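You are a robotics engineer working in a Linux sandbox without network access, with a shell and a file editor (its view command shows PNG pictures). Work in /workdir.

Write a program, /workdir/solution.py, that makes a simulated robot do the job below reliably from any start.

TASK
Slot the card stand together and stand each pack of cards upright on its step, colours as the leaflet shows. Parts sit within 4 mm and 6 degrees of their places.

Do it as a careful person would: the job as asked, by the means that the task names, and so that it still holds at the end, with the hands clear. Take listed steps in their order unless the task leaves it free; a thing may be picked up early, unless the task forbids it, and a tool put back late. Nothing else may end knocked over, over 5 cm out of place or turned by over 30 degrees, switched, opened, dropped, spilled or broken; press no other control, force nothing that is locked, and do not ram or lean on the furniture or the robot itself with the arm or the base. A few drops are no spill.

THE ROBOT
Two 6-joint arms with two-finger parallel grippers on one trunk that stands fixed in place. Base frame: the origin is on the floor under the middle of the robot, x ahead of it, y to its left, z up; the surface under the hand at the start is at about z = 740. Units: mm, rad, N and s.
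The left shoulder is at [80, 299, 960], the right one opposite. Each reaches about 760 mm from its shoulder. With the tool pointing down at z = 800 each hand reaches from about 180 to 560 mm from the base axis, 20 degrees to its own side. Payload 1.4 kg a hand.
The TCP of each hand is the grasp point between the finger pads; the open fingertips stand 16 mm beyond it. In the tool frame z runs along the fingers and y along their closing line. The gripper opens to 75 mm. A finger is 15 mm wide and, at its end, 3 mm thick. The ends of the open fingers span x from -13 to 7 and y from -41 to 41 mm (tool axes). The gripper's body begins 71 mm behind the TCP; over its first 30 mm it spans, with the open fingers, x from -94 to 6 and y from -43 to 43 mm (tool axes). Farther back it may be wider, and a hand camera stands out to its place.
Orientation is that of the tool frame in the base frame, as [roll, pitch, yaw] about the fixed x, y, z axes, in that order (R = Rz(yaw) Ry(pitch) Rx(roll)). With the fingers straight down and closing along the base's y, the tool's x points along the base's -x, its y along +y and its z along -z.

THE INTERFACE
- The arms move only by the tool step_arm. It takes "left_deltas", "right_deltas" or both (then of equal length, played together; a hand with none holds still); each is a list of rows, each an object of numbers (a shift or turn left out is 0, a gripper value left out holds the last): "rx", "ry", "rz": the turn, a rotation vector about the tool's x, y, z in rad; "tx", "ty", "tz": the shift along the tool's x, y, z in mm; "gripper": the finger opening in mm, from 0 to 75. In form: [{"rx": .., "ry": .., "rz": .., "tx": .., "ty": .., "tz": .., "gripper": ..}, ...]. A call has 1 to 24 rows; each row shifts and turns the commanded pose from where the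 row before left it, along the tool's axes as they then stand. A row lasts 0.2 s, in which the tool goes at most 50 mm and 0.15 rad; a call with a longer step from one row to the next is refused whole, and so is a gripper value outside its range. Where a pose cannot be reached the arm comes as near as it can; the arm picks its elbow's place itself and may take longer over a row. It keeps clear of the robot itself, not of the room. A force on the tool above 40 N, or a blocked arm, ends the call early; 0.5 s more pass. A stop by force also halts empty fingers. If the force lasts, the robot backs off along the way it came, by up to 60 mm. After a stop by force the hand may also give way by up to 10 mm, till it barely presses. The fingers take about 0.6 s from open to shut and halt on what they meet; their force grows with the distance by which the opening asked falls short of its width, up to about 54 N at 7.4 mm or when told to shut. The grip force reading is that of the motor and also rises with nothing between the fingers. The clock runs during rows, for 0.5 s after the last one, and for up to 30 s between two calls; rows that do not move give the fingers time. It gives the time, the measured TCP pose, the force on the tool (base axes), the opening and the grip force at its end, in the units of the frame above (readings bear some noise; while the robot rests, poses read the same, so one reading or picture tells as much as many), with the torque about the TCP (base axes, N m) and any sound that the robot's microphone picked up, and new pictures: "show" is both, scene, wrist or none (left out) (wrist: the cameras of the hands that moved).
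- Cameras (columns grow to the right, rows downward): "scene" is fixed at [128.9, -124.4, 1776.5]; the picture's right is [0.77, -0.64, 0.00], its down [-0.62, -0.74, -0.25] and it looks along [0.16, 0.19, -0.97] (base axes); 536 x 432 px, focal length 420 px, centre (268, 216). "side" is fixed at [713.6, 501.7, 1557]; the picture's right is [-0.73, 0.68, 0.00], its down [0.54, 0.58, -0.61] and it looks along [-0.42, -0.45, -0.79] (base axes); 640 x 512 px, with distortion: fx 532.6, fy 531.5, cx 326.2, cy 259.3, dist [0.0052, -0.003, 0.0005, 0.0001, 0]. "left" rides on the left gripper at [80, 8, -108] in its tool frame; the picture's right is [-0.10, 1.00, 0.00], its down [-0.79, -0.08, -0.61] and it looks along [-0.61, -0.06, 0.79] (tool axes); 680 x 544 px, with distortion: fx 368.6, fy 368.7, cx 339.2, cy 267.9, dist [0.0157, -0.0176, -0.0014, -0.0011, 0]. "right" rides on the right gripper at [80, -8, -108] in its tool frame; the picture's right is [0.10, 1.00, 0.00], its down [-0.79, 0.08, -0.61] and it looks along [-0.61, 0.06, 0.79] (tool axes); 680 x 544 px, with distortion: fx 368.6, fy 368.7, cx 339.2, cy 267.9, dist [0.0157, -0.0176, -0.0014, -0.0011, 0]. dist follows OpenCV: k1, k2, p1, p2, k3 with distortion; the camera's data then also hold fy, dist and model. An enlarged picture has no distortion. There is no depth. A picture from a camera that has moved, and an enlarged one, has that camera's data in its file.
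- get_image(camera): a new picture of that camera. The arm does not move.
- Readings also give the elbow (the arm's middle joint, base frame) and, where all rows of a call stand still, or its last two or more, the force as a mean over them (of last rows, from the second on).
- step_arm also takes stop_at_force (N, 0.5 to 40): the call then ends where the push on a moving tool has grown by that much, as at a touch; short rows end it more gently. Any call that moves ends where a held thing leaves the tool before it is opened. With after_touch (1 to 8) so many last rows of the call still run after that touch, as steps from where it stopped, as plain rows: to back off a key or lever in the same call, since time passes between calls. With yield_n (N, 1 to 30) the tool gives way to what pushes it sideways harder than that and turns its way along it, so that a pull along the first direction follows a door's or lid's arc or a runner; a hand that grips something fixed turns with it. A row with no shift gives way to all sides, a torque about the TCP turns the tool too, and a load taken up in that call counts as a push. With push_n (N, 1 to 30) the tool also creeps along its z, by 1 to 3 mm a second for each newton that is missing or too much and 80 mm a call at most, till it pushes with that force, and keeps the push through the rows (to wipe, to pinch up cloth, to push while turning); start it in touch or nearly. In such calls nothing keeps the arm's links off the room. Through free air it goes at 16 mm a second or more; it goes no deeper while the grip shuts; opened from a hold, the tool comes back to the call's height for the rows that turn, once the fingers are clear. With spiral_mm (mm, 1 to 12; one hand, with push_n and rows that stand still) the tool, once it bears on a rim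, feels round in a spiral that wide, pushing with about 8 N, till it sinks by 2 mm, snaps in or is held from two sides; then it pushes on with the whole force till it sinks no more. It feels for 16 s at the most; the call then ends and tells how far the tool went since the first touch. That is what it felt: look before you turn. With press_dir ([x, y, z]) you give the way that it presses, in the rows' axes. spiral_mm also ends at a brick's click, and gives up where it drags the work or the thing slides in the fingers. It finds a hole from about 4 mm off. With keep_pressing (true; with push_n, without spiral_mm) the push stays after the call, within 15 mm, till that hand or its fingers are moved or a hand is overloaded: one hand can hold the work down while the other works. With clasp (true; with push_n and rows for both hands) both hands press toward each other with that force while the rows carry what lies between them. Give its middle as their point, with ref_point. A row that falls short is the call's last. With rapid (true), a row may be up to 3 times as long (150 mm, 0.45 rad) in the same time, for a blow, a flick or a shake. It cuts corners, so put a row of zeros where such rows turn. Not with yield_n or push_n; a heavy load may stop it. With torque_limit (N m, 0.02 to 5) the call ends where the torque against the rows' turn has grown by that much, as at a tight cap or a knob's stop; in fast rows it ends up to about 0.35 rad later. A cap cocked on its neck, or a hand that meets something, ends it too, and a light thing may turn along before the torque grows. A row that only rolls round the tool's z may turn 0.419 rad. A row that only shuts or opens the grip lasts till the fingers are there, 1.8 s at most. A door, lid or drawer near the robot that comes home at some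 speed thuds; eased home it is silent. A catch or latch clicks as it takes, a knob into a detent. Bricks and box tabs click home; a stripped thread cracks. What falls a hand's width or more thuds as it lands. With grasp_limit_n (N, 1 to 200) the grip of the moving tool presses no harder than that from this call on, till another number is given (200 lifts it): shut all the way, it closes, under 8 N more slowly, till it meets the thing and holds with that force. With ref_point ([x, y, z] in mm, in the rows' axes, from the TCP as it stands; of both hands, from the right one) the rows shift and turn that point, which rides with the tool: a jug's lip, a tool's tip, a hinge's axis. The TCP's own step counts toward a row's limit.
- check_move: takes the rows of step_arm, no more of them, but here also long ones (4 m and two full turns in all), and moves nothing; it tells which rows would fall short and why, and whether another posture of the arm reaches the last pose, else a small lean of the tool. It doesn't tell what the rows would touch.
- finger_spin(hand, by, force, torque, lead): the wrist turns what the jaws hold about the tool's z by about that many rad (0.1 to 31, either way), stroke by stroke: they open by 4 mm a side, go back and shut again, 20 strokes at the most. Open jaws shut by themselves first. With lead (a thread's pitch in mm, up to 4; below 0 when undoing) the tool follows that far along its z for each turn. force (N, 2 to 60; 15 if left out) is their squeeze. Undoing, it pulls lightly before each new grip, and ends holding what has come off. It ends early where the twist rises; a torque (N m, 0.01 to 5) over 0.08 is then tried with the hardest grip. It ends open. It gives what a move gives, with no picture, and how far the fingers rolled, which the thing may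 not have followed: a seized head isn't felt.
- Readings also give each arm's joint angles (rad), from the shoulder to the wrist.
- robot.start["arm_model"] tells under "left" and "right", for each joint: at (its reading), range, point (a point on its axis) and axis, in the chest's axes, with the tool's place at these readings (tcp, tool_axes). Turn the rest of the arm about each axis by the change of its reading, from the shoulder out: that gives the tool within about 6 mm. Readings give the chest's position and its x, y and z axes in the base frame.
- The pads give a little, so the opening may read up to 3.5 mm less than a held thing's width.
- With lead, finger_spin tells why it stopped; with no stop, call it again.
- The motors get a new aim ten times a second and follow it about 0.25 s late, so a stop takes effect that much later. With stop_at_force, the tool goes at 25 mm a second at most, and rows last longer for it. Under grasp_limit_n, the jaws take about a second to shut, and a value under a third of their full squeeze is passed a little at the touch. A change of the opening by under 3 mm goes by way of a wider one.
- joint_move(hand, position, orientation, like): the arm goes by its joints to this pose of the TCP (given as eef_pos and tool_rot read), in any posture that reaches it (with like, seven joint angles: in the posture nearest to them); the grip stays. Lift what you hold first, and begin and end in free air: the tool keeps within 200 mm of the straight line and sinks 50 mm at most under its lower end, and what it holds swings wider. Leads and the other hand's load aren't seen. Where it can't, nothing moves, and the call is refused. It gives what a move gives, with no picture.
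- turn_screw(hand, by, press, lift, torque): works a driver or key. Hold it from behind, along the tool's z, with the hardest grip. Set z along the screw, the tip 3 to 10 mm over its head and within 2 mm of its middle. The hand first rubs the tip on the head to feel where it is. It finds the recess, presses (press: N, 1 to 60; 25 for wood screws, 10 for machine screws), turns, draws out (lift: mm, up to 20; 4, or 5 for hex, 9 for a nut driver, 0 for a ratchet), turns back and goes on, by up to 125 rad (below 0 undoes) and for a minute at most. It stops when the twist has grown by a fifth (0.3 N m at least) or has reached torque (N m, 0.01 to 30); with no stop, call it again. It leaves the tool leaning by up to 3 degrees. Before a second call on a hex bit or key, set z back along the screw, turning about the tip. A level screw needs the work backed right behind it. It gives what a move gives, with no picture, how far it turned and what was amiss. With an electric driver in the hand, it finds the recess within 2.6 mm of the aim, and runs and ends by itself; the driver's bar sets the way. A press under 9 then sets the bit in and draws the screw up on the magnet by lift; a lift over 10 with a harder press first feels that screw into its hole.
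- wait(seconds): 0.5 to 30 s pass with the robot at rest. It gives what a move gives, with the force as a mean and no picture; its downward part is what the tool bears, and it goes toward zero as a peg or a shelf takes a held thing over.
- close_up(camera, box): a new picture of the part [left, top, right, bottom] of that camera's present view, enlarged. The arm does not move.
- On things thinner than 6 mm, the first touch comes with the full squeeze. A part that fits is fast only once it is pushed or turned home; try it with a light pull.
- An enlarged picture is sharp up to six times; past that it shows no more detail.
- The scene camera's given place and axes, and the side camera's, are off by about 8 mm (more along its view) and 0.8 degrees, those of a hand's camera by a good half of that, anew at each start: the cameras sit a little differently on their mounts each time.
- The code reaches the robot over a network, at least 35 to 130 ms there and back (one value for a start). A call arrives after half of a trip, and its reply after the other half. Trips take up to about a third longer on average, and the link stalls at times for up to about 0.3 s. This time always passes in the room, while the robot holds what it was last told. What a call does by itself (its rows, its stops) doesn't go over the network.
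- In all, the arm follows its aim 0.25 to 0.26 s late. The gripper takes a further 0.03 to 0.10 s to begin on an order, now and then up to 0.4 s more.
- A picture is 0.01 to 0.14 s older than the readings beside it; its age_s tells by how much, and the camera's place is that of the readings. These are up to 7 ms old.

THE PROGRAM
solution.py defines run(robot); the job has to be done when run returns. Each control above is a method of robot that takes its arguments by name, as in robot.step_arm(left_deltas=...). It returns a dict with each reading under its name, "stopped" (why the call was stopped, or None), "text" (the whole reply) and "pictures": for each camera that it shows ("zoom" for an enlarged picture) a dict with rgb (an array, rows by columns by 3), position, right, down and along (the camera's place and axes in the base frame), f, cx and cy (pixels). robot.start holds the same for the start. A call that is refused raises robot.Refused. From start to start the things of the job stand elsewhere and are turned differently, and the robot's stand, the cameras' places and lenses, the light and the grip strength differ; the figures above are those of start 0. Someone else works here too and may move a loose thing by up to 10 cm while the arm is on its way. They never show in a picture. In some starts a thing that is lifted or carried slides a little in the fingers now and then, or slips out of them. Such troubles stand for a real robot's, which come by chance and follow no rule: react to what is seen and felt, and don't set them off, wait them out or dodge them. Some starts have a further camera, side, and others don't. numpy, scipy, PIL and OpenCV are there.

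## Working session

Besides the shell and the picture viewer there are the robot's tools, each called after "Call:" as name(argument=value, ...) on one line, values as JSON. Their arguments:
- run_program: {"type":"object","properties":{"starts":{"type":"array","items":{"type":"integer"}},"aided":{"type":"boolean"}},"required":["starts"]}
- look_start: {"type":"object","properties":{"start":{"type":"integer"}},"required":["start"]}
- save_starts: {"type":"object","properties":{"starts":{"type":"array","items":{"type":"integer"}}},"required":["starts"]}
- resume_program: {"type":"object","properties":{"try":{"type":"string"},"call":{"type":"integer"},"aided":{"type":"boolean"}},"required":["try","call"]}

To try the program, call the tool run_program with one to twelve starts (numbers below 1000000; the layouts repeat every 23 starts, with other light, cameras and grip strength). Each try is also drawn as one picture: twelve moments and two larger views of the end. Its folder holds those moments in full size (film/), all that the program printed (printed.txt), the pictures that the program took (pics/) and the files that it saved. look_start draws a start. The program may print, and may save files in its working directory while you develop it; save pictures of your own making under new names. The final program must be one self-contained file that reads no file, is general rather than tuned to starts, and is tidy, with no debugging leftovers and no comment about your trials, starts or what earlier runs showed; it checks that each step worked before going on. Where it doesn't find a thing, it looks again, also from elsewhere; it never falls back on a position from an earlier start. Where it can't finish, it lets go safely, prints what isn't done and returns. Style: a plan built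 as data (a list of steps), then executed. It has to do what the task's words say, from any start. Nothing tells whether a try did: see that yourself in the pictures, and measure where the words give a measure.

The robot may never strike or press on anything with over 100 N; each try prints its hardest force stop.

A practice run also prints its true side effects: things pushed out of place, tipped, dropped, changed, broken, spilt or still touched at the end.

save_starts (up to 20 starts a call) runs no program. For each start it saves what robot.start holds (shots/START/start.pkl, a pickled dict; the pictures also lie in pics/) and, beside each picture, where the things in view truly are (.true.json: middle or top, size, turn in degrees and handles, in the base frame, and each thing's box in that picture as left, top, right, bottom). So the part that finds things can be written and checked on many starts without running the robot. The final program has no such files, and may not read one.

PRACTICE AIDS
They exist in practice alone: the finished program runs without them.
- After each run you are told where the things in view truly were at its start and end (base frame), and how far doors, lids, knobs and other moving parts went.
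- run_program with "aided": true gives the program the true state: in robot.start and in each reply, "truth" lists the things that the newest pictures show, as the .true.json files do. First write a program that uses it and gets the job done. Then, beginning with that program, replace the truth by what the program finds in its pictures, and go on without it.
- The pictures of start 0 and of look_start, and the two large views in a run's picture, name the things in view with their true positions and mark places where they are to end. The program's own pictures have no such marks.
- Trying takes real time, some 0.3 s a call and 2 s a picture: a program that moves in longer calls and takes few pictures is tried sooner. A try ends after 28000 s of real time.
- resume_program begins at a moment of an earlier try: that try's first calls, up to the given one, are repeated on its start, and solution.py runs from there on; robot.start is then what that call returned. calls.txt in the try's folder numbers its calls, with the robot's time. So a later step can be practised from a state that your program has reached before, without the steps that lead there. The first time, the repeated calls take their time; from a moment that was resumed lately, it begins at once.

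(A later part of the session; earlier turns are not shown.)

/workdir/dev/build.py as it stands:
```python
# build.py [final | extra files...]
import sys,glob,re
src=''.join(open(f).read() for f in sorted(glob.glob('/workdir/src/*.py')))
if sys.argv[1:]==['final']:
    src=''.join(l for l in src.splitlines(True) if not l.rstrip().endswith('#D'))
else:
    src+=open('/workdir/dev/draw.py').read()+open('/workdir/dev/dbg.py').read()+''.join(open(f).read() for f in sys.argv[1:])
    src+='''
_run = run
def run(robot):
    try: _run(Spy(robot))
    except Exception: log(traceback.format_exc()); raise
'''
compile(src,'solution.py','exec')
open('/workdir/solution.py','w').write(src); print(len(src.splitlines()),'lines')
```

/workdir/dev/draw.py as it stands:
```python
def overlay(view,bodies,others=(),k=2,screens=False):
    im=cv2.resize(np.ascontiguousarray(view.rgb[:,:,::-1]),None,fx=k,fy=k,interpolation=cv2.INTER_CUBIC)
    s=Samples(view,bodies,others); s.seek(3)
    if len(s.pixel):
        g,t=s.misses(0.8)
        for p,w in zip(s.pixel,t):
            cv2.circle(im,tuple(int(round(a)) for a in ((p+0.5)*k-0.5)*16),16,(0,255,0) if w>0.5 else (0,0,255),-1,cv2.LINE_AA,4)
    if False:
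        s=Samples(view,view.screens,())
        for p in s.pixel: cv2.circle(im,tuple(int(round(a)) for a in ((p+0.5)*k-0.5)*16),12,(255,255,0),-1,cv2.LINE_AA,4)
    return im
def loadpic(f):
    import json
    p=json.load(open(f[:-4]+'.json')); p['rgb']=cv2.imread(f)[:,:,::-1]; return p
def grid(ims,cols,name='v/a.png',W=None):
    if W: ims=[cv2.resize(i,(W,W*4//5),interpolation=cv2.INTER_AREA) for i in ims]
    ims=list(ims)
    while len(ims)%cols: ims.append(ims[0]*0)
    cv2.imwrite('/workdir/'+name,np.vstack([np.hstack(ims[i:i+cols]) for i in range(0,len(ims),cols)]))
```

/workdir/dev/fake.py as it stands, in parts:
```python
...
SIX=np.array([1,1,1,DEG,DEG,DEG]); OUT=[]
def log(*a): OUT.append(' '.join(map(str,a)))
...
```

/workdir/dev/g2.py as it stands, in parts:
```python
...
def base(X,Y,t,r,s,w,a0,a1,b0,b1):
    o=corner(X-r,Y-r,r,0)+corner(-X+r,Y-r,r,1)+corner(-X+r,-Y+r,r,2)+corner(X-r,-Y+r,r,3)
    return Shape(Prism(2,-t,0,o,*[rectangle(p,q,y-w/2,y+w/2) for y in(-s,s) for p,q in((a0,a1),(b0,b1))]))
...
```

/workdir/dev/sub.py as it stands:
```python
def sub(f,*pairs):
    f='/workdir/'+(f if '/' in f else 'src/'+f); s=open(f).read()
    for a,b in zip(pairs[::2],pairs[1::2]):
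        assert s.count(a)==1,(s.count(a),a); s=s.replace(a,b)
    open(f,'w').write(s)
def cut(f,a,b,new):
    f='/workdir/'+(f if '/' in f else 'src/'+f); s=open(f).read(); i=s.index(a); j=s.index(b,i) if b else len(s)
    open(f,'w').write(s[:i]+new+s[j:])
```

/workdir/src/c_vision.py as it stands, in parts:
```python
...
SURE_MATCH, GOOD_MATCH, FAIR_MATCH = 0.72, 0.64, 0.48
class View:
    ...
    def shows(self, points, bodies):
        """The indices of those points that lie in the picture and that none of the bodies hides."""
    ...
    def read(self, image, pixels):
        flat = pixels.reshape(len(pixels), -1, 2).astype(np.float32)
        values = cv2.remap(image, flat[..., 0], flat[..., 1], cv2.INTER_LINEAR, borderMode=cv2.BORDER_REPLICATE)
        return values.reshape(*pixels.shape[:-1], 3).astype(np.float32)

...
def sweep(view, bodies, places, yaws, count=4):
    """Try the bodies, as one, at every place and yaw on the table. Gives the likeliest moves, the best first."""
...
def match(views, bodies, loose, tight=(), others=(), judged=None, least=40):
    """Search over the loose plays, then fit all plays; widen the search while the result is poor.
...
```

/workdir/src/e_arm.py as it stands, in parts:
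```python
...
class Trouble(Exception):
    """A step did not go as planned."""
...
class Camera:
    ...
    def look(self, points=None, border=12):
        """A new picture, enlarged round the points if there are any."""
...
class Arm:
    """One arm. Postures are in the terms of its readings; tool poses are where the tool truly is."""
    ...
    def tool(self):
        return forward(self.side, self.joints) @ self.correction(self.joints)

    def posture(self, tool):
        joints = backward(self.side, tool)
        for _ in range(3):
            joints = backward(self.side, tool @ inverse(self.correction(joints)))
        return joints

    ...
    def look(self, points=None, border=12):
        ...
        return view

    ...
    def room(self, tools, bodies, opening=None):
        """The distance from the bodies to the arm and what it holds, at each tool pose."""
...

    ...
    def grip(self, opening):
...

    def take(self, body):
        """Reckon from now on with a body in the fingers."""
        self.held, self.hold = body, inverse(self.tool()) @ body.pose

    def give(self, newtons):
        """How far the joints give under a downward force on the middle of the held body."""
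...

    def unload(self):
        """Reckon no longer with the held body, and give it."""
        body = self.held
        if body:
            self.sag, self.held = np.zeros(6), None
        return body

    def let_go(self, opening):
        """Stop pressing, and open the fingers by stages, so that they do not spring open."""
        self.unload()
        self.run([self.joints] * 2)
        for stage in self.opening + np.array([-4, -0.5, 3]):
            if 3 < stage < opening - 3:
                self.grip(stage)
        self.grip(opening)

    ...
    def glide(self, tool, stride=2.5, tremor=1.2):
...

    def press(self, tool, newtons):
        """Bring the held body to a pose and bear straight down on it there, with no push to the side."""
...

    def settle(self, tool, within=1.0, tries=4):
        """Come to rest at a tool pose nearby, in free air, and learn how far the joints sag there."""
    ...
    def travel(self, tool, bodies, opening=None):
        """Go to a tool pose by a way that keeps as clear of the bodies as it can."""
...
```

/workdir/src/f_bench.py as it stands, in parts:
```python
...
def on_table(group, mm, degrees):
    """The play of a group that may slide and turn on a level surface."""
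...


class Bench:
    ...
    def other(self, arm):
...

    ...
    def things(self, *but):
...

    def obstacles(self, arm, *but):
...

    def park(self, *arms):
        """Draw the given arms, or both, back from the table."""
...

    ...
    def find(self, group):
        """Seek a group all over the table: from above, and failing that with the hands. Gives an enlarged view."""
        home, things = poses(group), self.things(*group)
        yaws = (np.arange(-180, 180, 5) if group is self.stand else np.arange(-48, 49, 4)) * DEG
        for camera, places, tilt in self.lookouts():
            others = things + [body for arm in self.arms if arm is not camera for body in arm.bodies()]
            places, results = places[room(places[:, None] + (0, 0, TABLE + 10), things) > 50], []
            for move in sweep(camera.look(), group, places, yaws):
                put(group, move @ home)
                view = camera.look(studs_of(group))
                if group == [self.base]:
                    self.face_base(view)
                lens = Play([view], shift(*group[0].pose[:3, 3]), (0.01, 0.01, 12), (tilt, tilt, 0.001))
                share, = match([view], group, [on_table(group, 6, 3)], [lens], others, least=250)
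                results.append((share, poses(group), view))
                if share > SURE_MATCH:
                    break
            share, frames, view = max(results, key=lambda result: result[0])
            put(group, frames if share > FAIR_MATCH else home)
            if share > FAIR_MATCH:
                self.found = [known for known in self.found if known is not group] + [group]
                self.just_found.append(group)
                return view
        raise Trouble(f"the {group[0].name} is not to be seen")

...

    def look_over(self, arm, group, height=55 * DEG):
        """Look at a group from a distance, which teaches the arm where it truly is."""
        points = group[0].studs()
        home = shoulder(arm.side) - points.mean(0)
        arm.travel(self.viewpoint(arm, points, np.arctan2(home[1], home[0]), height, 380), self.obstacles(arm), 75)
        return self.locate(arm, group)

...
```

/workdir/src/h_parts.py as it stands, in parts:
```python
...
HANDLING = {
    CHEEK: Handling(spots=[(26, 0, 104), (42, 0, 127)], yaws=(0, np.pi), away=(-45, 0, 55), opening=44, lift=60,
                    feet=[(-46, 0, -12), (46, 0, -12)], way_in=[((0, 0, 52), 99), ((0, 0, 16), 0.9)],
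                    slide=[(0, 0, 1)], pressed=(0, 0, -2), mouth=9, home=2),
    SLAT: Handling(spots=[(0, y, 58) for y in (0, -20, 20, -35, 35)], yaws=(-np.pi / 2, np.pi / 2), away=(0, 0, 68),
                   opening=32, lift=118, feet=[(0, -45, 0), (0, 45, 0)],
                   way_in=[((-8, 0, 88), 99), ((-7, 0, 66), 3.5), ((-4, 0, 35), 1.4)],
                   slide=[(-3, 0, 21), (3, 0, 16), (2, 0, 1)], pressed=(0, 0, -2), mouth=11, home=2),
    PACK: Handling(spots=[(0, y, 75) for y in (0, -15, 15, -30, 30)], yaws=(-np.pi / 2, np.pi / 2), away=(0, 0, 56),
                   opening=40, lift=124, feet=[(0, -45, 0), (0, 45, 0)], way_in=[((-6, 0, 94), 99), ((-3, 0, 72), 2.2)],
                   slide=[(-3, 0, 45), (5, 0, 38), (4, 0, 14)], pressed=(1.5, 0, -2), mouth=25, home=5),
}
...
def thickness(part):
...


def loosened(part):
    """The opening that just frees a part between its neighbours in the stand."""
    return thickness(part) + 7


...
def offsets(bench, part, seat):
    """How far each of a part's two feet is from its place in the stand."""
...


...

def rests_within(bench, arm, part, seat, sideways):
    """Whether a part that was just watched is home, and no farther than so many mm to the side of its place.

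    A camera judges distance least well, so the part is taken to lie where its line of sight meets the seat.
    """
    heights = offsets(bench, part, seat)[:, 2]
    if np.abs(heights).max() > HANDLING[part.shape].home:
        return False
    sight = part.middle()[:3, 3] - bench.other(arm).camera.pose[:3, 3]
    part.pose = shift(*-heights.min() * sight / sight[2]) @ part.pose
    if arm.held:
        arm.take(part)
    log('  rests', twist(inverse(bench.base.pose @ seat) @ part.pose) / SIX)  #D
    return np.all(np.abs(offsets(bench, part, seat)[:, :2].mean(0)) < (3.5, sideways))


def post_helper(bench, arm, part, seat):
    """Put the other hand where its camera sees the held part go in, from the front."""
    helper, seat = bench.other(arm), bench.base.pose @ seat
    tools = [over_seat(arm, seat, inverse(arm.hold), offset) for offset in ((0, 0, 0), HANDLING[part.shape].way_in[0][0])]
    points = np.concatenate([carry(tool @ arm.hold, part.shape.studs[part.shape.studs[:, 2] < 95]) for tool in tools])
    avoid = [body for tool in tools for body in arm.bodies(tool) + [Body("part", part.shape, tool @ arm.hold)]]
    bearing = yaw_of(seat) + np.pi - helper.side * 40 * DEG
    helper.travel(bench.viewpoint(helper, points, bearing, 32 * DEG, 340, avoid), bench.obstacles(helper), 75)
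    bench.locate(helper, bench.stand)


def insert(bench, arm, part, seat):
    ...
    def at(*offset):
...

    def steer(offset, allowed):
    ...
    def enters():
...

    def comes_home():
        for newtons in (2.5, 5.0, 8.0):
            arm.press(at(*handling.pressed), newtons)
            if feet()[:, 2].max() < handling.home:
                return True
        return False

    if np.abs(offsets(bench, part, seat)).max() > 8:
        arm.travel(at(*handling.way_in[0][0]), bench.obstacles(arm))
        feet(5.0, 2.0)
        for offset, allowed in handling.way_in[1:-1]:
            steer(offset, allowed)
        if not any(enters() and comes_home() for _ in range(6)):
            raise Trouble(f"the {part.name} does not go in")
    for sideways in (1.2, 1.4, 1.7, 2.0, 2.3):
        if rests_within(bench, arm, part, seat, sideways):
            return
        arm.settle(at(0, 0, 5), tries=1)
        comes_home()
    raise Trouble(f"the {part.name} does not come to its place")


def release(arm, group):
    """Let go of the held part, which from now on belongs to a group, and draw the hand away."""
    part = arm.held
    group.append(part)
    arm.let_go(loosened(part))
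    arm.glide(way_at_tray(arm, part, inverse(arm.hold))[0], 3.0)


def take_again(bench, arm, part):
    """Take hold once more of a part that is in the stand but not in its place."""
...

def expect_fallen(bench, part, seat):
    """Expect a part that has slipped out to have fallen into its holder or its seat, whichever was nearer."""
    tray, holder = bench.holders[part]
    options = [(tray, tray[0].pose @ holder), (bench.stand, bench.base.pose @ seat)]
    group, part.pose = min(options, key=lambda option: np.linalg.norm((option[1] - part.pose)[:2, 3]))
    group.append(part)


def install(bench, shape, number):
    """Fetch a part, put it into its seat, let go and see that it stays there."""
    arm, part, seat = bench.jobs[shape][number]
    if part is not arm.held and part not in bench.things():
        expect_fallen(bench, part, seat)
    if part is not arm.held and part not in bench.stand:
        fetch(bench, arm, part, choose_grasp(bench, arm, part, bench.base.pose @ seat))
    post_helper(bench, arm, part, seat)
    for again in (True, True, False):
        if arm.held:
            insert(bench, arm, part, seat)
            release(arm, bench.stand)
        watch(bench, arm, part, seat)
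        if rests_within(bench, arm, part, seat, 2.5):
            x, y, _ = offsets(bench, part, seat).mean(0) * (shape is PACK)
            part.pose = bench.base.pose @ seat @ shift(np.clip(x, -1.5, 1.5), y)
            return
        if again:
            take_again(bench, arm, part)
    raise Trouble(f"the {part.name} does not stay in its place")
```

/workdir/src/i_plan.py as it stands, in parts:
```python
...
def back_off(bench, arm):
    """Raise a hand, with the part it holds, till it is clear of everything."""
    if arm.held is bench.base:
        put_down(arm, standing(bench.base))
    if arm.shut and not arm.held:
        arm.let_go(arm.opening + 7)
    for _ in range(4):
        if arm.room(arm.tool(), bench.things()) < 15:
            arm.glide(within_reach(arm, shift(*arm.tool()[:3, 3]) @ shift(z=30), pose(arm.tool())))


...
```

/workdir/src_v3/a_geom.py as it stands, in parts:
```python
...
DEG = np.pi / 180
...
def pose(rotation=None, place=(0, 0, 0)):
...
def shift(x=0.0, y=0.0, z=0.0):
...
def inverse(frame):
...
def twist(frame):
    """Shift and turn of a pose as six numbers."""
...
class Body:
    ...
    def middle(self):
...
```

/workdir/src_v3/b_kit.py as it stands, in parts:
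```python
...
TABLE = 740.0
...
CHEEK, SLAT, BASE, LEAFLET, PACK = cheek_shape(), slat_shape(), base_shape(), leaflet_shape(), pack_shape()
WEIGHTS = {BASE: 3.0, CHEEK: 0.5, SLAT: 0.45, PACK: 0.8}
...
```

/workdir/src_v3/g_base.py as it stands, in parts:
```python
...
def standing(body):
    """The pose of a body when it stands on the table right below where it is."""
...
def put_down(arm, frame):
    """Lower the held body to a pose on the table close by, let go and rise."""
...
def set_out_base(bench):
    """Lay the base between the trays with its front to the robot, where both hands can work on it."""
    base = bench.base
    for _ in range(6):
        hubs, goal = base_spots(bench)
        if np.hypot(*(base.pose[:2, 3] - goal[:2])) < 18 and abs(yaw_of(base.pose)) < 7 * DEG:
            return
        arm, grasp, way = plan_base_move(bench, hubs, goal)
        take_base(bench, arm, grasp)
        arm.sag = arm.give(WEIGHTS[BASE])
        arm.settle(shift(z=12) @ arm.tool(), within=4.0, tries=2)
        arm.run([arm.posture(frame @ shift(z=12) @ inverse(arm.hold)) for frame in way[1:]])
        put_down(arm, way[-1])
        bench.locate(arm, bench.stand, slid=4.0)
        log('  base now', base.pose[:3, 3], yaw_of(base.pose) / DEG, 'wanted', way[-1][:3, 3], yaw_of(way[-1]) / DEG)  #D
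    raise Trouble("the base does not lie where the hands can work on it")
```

Call:
resume_program(try="024_start91", call=526)

```text
start 91: the program ran to its end; ended at 1236 s after 9 calls; force stops 0; side effects: stand pack purple is still touched; picture: runs/025_start91/film.png
truly, at the start (base frame, mm): card stand base middle [467.0, -27.0, 749.0], turned -32.0 degrees; stepped cheek middle [454.0, 355.0, 838.0], turned -94.0 degrees; stepped cheek middle [464.0, -367.0, 838.0], turned -82.0 degrees; teal name slat middle [346.0, 244.0, 790.0], turned -94.0 degrees; plain slat middle [386.0, 241.0, 790.0], turned -94.0 degrees; plain slat middle [426.0, 239.0, 790.0], turned -94.0 degrees; plain slat middle [466.0, 236.0, 790.0], turned -94.0 degrees; plain slat middle [506.0, 233.0, 790.0], turned -94.0 degrees; plain slat middle [545.0, 230.0, 790.0], turned -94.0 degrees; yellow notecard pack middle [447.0, -253.0, 793.0], turned -82.0 degrees; pink notecard pack middle [544.0, -238.0, 793.0], turned -82.0 degrees; green notecard pack middle [350.0, -267.0, 793.0], turned -82.0 degrees; purple notecard pack middle [398.0, -260.0, 793.0], turned -82.0 degrees; blue notecard pack middle [495.0, -245.0, 793.0], turned -82.0 degrees; slat tray middle [448.0, 267.0, 756.0], turned -94.0 degrees; card pack tray middle [452.0, -288.0, 756.0], turned -82.0 degrees
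truly, at the end (base frame, mm): card stand base middle [355.0, -12.0, 749.0], turned -90.0 degrees; stepped cheek middle [355.0, 33.0, 837.0], turned -90.0 degrees; stepped cheek middle [355.0, -57.0, 837.0], turned -90.0 degrees; teal name slat middle [303.0, -12.0, 802.0], turned -90.0 degrees; plain slat middle [324.0, -12.0, 828.0], turned -90.0 degrees; plain slat middle [345.0, -12.0, 854.0], turned -90.0 degrees; plain slat middle [366.0, -12.0, 880.0], turned -90.0 degrees; plain slat middle [387.0, -12.0, 906.0], turned -90.0 degrees; plain slat middle [408.0, -12.0, 932.0], turned -90.0 degrees; yellow notecard pack middle [315.0, -13.0, 859.0], turned -90.0 degrees; pink notecard pack middle [336.0, -12.0, 885.0], turned -90.0 degrees; green notecard pack middle [355.0, -12.0, 911.0], turned -90.0 degrees; purple notecard pack middle [377.0, -13.0, 937.0], turned -90.0 degrees; blue notecard pack middle [399.0, -12.0, 963.0], turned -89.0 degrees; card pack tray middle [452.0, -288.0, 756.0], turned -81.0 degrees; slat tray middle [448.0, 267.0, 756.0], turned -94.0 degrees
11.6 [396.9, 2.4, 1017.8]
start [396.9, 2.4, 1017.8] 11.6 1230.3
7.3 [396.4, 2.9, 1017.9] 11.5 1231.7
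10.8 [396.4, 2.6, 1017.8] 11.8 1233.0
14.3 [394.3, 1.6, 1014.0] 15.1 1234.8
19 [394.6, 1.2, 1013.9] 18.8 1236.3
```

```bash
cd /workdir && cat dev/zs.py; python3 dev/zs.py 025_start91
```

```text
import cv2,glob,numpy as np,sys
exec(open('dev/draw.py').read())
fs=sorted(glob.glob(sorted(glob.glob('runs/*'))[-1]+'/pics/*zoom.png'))
grid([cv2.imread(f) for f in fs],4,W=450)
```

View /workdir/v/a.png

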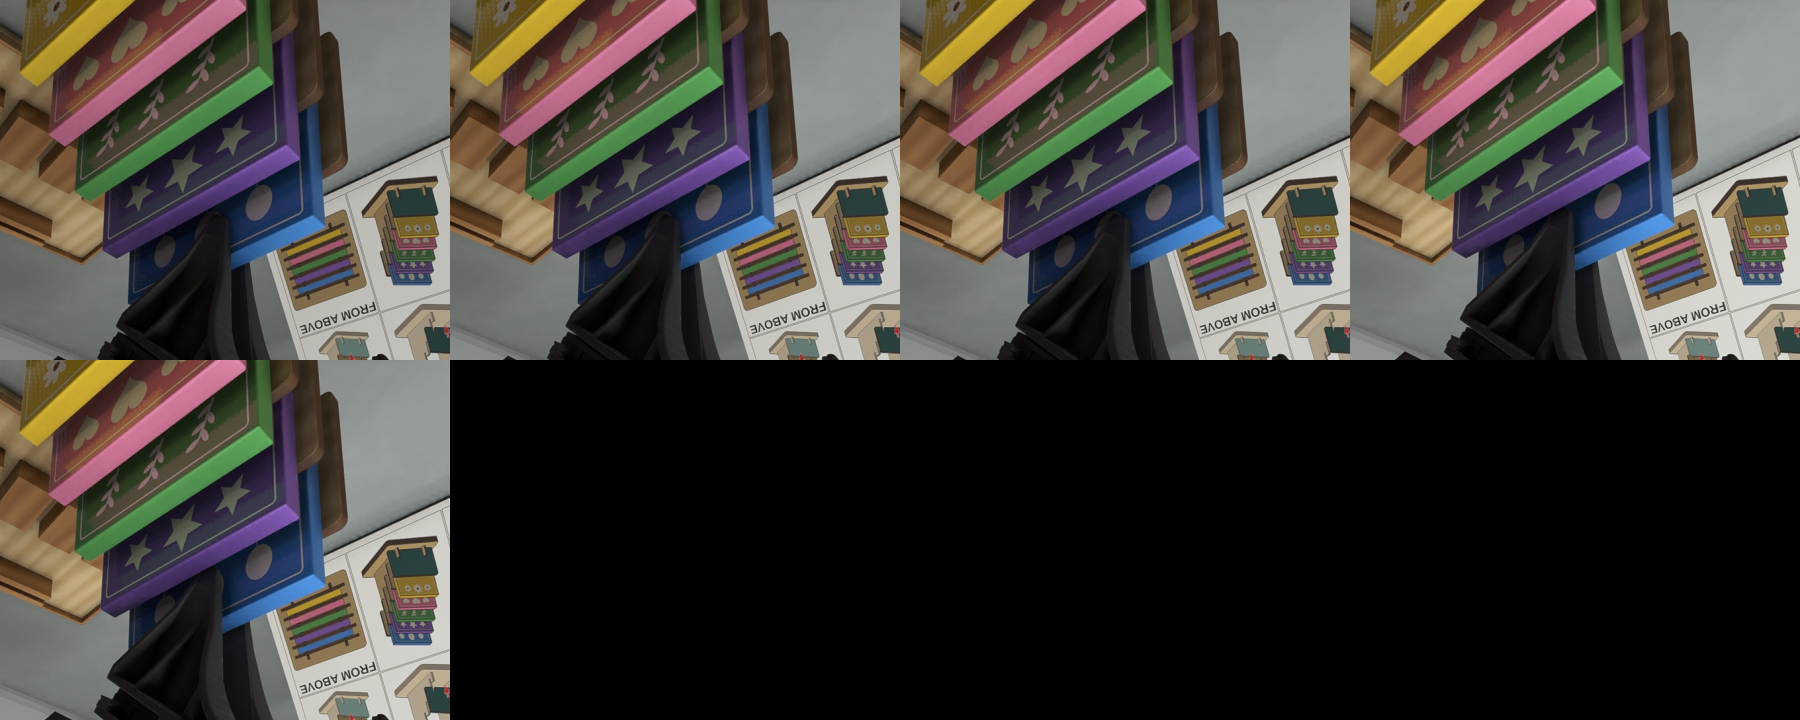

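```bash
cd /workdir && cat > dev/x8.py <<'E'

def run(robot):
    st = dict(robot.start); st['pictures'] = {n: robot.get_image(camera=n)['pictures'][n] for n in ('right',)}
    robot.start = st
    arm = Arm(robot, 'right'); T0 = arm.tool()
    def rep(w):
        robot.close_up(camera='left', box=[215, 0, 485, 216]); print(w, (arm.tool() - T0)[:3, 3], arm.opening, arm.force)
    arm.run([arm.posture(shift(z=4) @ T0)] * 2); rep('up')
    for o in (7.3, 10.8, 14.3, 18): arm.grip(o); rep(o)
    arm.glide(shift(z=9) @ T0, 3.0); rep('g9')
    arm.glide(shift(z=20) @ T0, 3.0); rep('g20')
    arm.glide(shift(z=56) @ T0, 3.0); rep('g56')
E
python3 dev/build.py dev/x8.py
```

```text
1755 lines
```

Call:
resume_program(try="024_start91", call=526)

```text
start 91: the program ran to its end; ended at 1244 s after 17 calls; force stops 0; side effects: none; picture: runs/026_start91/film.png
truly, at the start (base frame, mm): card stand base middle [467.0, -27.0, 749.0], turned -32.0 degrees; stepped cheek middle [454.0, 355.0, 838.0], turned -94.0 degrees; stepped cheek middle [464.0, -367.0, 838.0], turned -82.0 degrees; teal name slat middle [346.0, 244.0, 790.0], turned -94.0 degrees; plain slat middle [386.0, 241.0, 790.0], turned -94.0 degrees; plain slat middle [426.0, 239.0, 790.0], turned -94.0 degrees; plain slat middle [466.0, 236.0, 790.0], turned -94.0 degrees; plain slat middle [506.0, 233.0, 790.0], turned -94.0 degrees; plain slat middle [545.0, 230.0, 790.0], turned -94.0 degrees; yellow notecard pack middle [447.0, -253.0, 793.0], turned -82.0 degrees; pink notecard pack middle [544.0, -238.0, 793.0], turned -82.0 degrees; green notecard pack middle [350.0, -267.0, 793.0], turned -82.0 degrees; purple notecard pack middle [398.0, -260.0, 793.0], turned -82.0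 degrees; blue notecard pack middle [495.0, -245.0, 793.0], turned -82.0 degrees; slat tray middle [448.0, 267.0, 756.0], turned -94.0 degrees; card pack tray middle [452.0, -288.0, 756.0], turned -82.0 degrees
truly, at the end (base frame, mm): card stand base middle [355.0, -12.0, 749.0], turned -90.0 degrees; stepped cheek middle [355.0, 33.0, 837.0], turned -90.0 degrees; stepped cheek middle [355.0, -57.0, 837.0], turned -90.0 degrees; teal name slat middle [303.0, -12.0, 802.0], turned -90.0 degrees; plain slat middle [324.0, -12.0, 828.0], turned -90.0 degrees; plain slat middle [345.0, -12.0, 854.0], turned -90.0 degrees; plain slat middle [366.0, -12.0, 880.0], turned -90.0 degrees; plain slat middle [387.0, -12.0, 906.0], turned -90.0 degrees; plain slat middle [408.0, -12.0, 932.0], turned -90.0 degrees; yellow notecard pack middle [315.0, -13.0, 859.0], turned -90.0 degrees; pink notecard pack middle [336.0, -12.0, 885.0], turned -90.0 degrees; green notecard pack middle [355.0, -12.0, 911.0], turned -90.0 degrees; purple notecard pack middle [378.0, -13.0, 937.0], turned -90.0 degrees; blue notecard pack middle [398.0, -12.0, 963.0], turned -89.0 degrees; card pack tray middle [452.0, -288.0, 756.0], turned -81.0 degrees; slat tray middle [448.0, 267.0, 756.0], turned -94.0 degrees
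up [ 0.  -0.5  0.2] 11.6 [ 0.5 -0.1  0.9]
7.3 [-0.5  0.1  0.2] 11.9 [ 0.8  0.9 -0.8]
10.8 [-0.4 -0.   0.1] 11.9 [ 0.2 -0.3  0. ]
14.3 [-0.5  0.4  0.2] 14.7 [ 0.6  0.  -0.4]
18 [-0.7 -0.1  0. ] 17.8 [0.2 0.4 0. ]
g9 [-3.7 -3.5  0.7] 17.8 [-1.3  0.  -1.4]
g20 [-2.9 -1.6 15.9] 17.8 [-1.7 -1.7 -3.3]
g56 [-1.3 -2.1 49. ] 17.8 [0.9 0.4 0.5]
```

```bash
cd /workdir && python3 - <<'E'
exec(open('dev/sub.py').read())
sub('e_arm.py','''        self.held, self.hold = body, inverse(self.tool()) @ body.pose
''','''        added = 0 if self.held else WEIGHTS[body.shape]
        self.held, self.hold = body, inverse(self.tool()) @ body.pose
        self.sag = self.sag + self.give(added)
''','self.sag, self.held = np.zeros(6), None','self.sag, self.held = self.sag - self.give(WEIGHTS[body.shape]), None',
'self.run([self.joints] * 2)','self.run([self.posture(shift(z=2) @ self.tool())] * 2)')
sub('g_base.py','        arm.sag = arm.give(WEIGHTS[BASE])\n','')
sub('f_bench.py','''            places, results = places[room(places[:, None] + (0, 0, TABLE + 10), things) > 50], []
            for move in sweep(camera.look(), group, places, yaws):
''','''            whole, results = camera.look(), []
            places = places[whole.shows(places + (0, 0, TABLE + 10), others)]
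            places = places[room(places[:, None] + (0, 0, TABLE + 10), things) > 50]
            for move in sweep(whole, group, places, yaws) if len(places) else ():
''')
sub('h_parts.py','mouth=9, home=2)','mouth=9, home=3)','mouth=11, home=2)','mouth=11, home=4.5)','mouth=25, home=5)','mouth=25, home=7)',
'(0, y, 58) for y in (0, -20, 20, -35, 35)], yaws=(-np.pi / 2, np.pi / 2), away=(0, 0, 68),\n                   opening=32',
'(0, y, 50) for y in (0, -20, 20, -35, 35)], yaws=(-np.pi / 2, np.pi / 2), away=(0, 0, 76),\n                   opening=29',
'return thickness(part) + 7','return thickness(part) + 6.5')
cut('h_parts.py','def rests_within','def post_helper','''def is_seated(bench, part, seat):
    return np.abs(offsets(bench, part, seat)).max() < 10


def rests_within(bench, arm, part, seat, sideways):
    """Whether a part that was just watched is home and, if it is a pack, within so many mm sideways of its place.

    Cheeks and slats are guided by their slots. A camera judges distance least well, so a pack is taken to lie where
    its line of sight meets the step.
    """
    heights = offsets(bench, part, seat)[:, 2]
    if np.abs(heights).max() > HANDLING[part.shape].home or not is_seated(bench, part, seat):
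        return False
    if part.shape is not PACK:
        return True
    sight = part.middle()[:3, 3] - bench.other(arm).camera.pose[:3, 3]
    part.pose = shift(*-heights.min() * sight / sight[2]) @ part.pose
    if arm.held:
        arm.take(part)
    log('  rests', twist(inverse(bench.base.pose @ seat) @ part.pose) / SIX)  #D
    return abs(offsets(bench, part, seat)[:, 1].mean()) < sideways


''')
cut('h_parts.py','    def comes_home','def release','''    def comes_home():
        for newtons, share in ((2.5, 0.5), (5.0, 0.7), (8.0, 1.0)):
            arm.press(at(*handling.pressed), newtons)
            if feet()[:, 2].max() < share * handling.home:
                return True
        return False

    if not is_seated(bench, part, seat):
        arm.travel(at(*handling.way_in[0][0]), bench.obstacles(arm))
        feet(5.0, 2.0)
        for offset, allowed in handling.way_in[1:-1]:
            steer(offset, allowed)
        if not any(enters() and comes_home() for _ in range(6)):
            raise Trouble(f"the {part.name} does not go in")
    for sideways in (1.2, 1.4, 1.7, 2.0):
        if rests_within(bench, arm, part, seat, sideways):
            return
        arm.settle(at(0, 0, 5), tries=1)
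        comes_home()


''')
cut('h_parts.py','def expect_fallen','def install','''def find_fallen(bench, arm, part, seat):
    """Look for a part that has slipped out: it can be taken up again from its holder or from its seat."""
    tray, holder = bench.holders[part]
    bench.park(bench.other(arm))
    for group, place in ((tray, holder), (bench.stand, seat)):
        view = bench.look_over(arm, group)
        part.pose = group[0].pose @ place
        if match([view], [part], [on_table([part], 3, 1)], others=bench.things())[0] > GOOD_MATCH:
            return group.append(part)
    raise Trouble(f"the {part.name} has fallen where it cannot be taken up")


''')
sub('h_parts.py','expect_fallen(bench, part, seat)','find_fallen(bench, arm, part, seat)',
'''    for again in (True, True, False):
        if arm.held:
            insert''','''    for again, sideways in enumerate((2.5, 2.8, 3.5)):
        if again:
            take_again(bench, arm, part)
        if arm.held:
            insert''','seat, 2.5):','seat, sideways):','''        if again:
            take_again(bench, arm, part)
    raise''','    raise')
sub('i_plan.py','''    """Raise a hand, with the part it holds, till it is clear of everything."""
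    if arm.held is bench.base:
        put_down(arm, standing(bench.base))
''','''    """Raise a hand till it is clear of everything. A part comes along, unless it is in its seat."""
    if arm.held is bench.base:
        put_down(arm, standing(bench.base))
    for _, part, seat in bench.jobs[arm.held.shape] if arm.held else ():
        if part is arm.held and is_seated(bench, part, seat):
            release(arm, bench.stand)
''')
sub('f_bench.py','def look_over(self, arm, group, height=55 * DEG):','def look_over(self, arm, group):','home[0]), height, 380)','home[0]), 55 * DEG, 380)')
E
bash dev/all.sh
```

```text
0 16s rows 3927 basemoves 2 0/15 0/15 0/15 0/15 0/15 0/15 0/15 0/25 0/15 0/20 0/25 0/35 0/40 min slack/reach/free [0.34, 0.09, 1.7] cost 3.4 maxchecks 96
1 20s rows 4029 basemoves 2 0/15 0/15 0/15 0/15 0/15 0/15 0/25 0/35 0/15 0/15 0/30 0/35 0/45 min slack/reach/free [0.26, 0.06, 1.4] cost 7.0 maxchecks 102
2 17s rows 4120 basemoves 2 0/15 0/15 0/15 0/15 0/15 0/15 0/15 0/25 0/15 0/15 0/25 0/30 0/40 min slack/reach/free [0.31, 0.07, 1.8] cost 4.3 maxchecks 90
3 19s rows 3828 basemoves 1 0/15 0/15 0/15 0/15 0/15 0/20 0/30 0/35 0/10 0/15 0/30 0/40 0/45 min slack/reach/free [0.3, 0.06, 0.5] cost 6.4 maxchecks 74
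4 19s rows 3839 basemoves 1 0/15 0/15 0/15 0/15 0/15 0/20 0/30 0/35 0/15 0/20 0/30 0/40 0/45 min slack/reach/free [0.34, 0.07, 0.5] cost 5.9 maxchecks 111
5 28s rows 3806 basemoves 1 0/15 0/15 1/-10 1/-5 1/0 1/10 1/15 0/15 0/15 0/25 0/30 0/35 0/40 min slack/reach/free [0.19, 0.04, 0.6] cost 4.9 maxchecks 133
6 18s rows 3709 basemoves 1 0/15 0/15 0/15 0/15 0/15 0/15 0/20 0/30 0/15 0/15 0/20 0/30 0/40 min slack/reach/free [0.35, 0.08, 1.7] cost 3.3 maxchecks 104
7 19s rows 4013 basemoves 1 0/15 0/15 0/15 0/15 0/15 0/25 0/30 0/40 0/15 0/10 0/20 0/30 0/40 min slack/reach/free [0.32, 0.07, 0.5] cost 4.9 maxchecks 140
8 19s rows 3834 basemoves 1 0/15 0/15 0/15 0/15 0/15 0/20 0/25 0/35 0/15 1/15 0/25 0/35 0/45 min slack/reach/free [0.33, 0.06, 1.4] cost 5.5 maxchecks 97
9 19s rows 3846 basemoves 1 0/15 0/15 0/15 0/15 0/15 0/20 0/25 0/35 0/15 1/20 0/30 0/40 0/50 min slack/reach/free [0.32, 0.06, 1.4] cost 5.7 maxchecks 100
10 21s rows 4141 basemoves 2 0/15 0/20 0/15 0/15 0/20 0/30 0/40 0/45 0/15 0/15 0/25 0/40 0/40 min slack/reach/free [0.2, 0.06, 0.5] cost 7.3 maxchecks 149
11 15s rows 3706 basemoves 1 0/15 0/15 0/15 0/15 0/15 0/15 0/15 0/25 0/15 0/15 0/25 0/30 0/40 min slack/reach/free [0.3, 0.1, 1.8] cost 3.3 maxchecks 95
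12 17s rows 3891 basemoves 1 0/15 0/15 0/15 0/15 0/15 0/15 0/20 0/30 0/15 0/15 0/20 0/30 0/40 min slack/reach/free [0.33, 0.06, 1.7] cost 4.7 maxchecks 92
13 20s rows 4050 basemoves 1 0/15 0/20 0/15 0/15 0/20 0/25 0/35 0/45 0/5 0/15 0/25 0/30 0/30 min slack/reach/free [0.08, 0.06, 0.5] cost 7.8 maxchecks 108
14 17s rows 3709 basemoves 1 0/15 0/15 0/15 0/15 0/15 0/15 0/20 0/25 0/15 0/15 0/25 0/30 0/40 min slack/reach/free [0.33, 0.06, 1.8] cost 3.3 maxchecks 134
15 19s rows 3985 basemoves 1 0/15 0/15 0/15 0/15 0/15 0/25 0/30 0/40 0/10 0/15 0/25 0/35 0/45 min slack/reach/free [0.35, 0.06, 0.5] cost 5.5 maxchecks 115
16 18s rows 4152 basemoves 2 0/15 0/15 0/15 0/15 0/15 0/15 0/20 0/25 0/15 0/15 0/25 0/30 0/40 min slack/reach/free [0.31, 0.06, 1.8] cost 3.6 maxchecks 85
17 21s rows 3765 basemoves 1 0/15 0/15 0/15 0/15 0/15 0/20 0/30 0/35 0/20 0/20 0/30 0/40 0/45 min slack/reach/free [0.33, 0.06, 0.5] cost 6.5 maxchecks 100
18 20s rows 4156 basemoves 2 0/15 0/15 0/15 0/15 0/15 0/15 0/20 0/30 0/15 0/15 0/20 0/30 0/40 min slack/reach/free [0.34, 0.07, 1.7] cost 3.9 maxchecks 128
19 20s rows 3808 basemoves 1 0/15 0/15 0/15 0/15 0/15 0/20 0/25 0/35 0/15 0/15 0/30 0/35 0/40 min slack/reach/free [0.27, 0.07, 1.4] cost 6.3 maxchecks 76
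20 18s rows 4149 basemoves 2 0/15 0/15 0/15 0/15 0/15 0/15 0/20 1/30 0/15 0/15 0/20 0/30 0/40 min slack/reach/free [0.34, 0.08, 1.7] cost 3.3 maxchecks 94
21 17s rows 3958 basemoves 2 0/15 0/15 0/15 0/15 0/15 0/15 0/15 0/25 0/15 0/20 0/25 0/35 0/40 min slack/reach/free [0.34, 0.1, 1.7] cost 3.3 maxchecks 105
22 16s rows 3682 basemoves 1 0/15 0/15 0/15 0/15 0/15 0/15 0/20 0/30 0/15 0/15 0/20 0/30 0/35 min slack/reach/free [0.32, 0.07, 1.7] cost 4.3 maxchecks 75
```

```bash
cd /workdir && ls && wc -l src/*.py && cat dev/build.py
```

```text
dev
pics
runs
shots
solution.py
src
src_v1
src_v2
src_v3
start0
v
  219 src/a_geom.py
   93 src/b_kit.py
  283 src/c_vision.py
   90 src/d_body.py
  296 src/e_arm.py
  173 src/f_bench.py
  109 src/g_base.py
  269 src/h_parts.py
  172 src/i_plan.py
 1704 total
# build.py [final | extra files...]
import sys,glob,re
src=''.join(open(f).read() for f in sorted(glob.glob('/workdir/src/*.py')))
if sys.argv[1:]==['final']:
    src=''.join(l for l in src.splitlines(True) if not l.rstrip().endswith('#D'))
else:
    src+=open('/workdir/dev/draw.py').read()+open('/workdir/dev/dbg.py').read()+''.join(open(f).read() for f in sys.argv[1:])
    src+='''
_run = run
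def run(robot):
    try: _run(Spy(robot))
    except Exception: log(traceback.format_exc()); raise
'''
compile(src,'solution.py','exec')
open('/workdir/solution.py','w').write(src); print(len(src.splitlines()),'lines')
```

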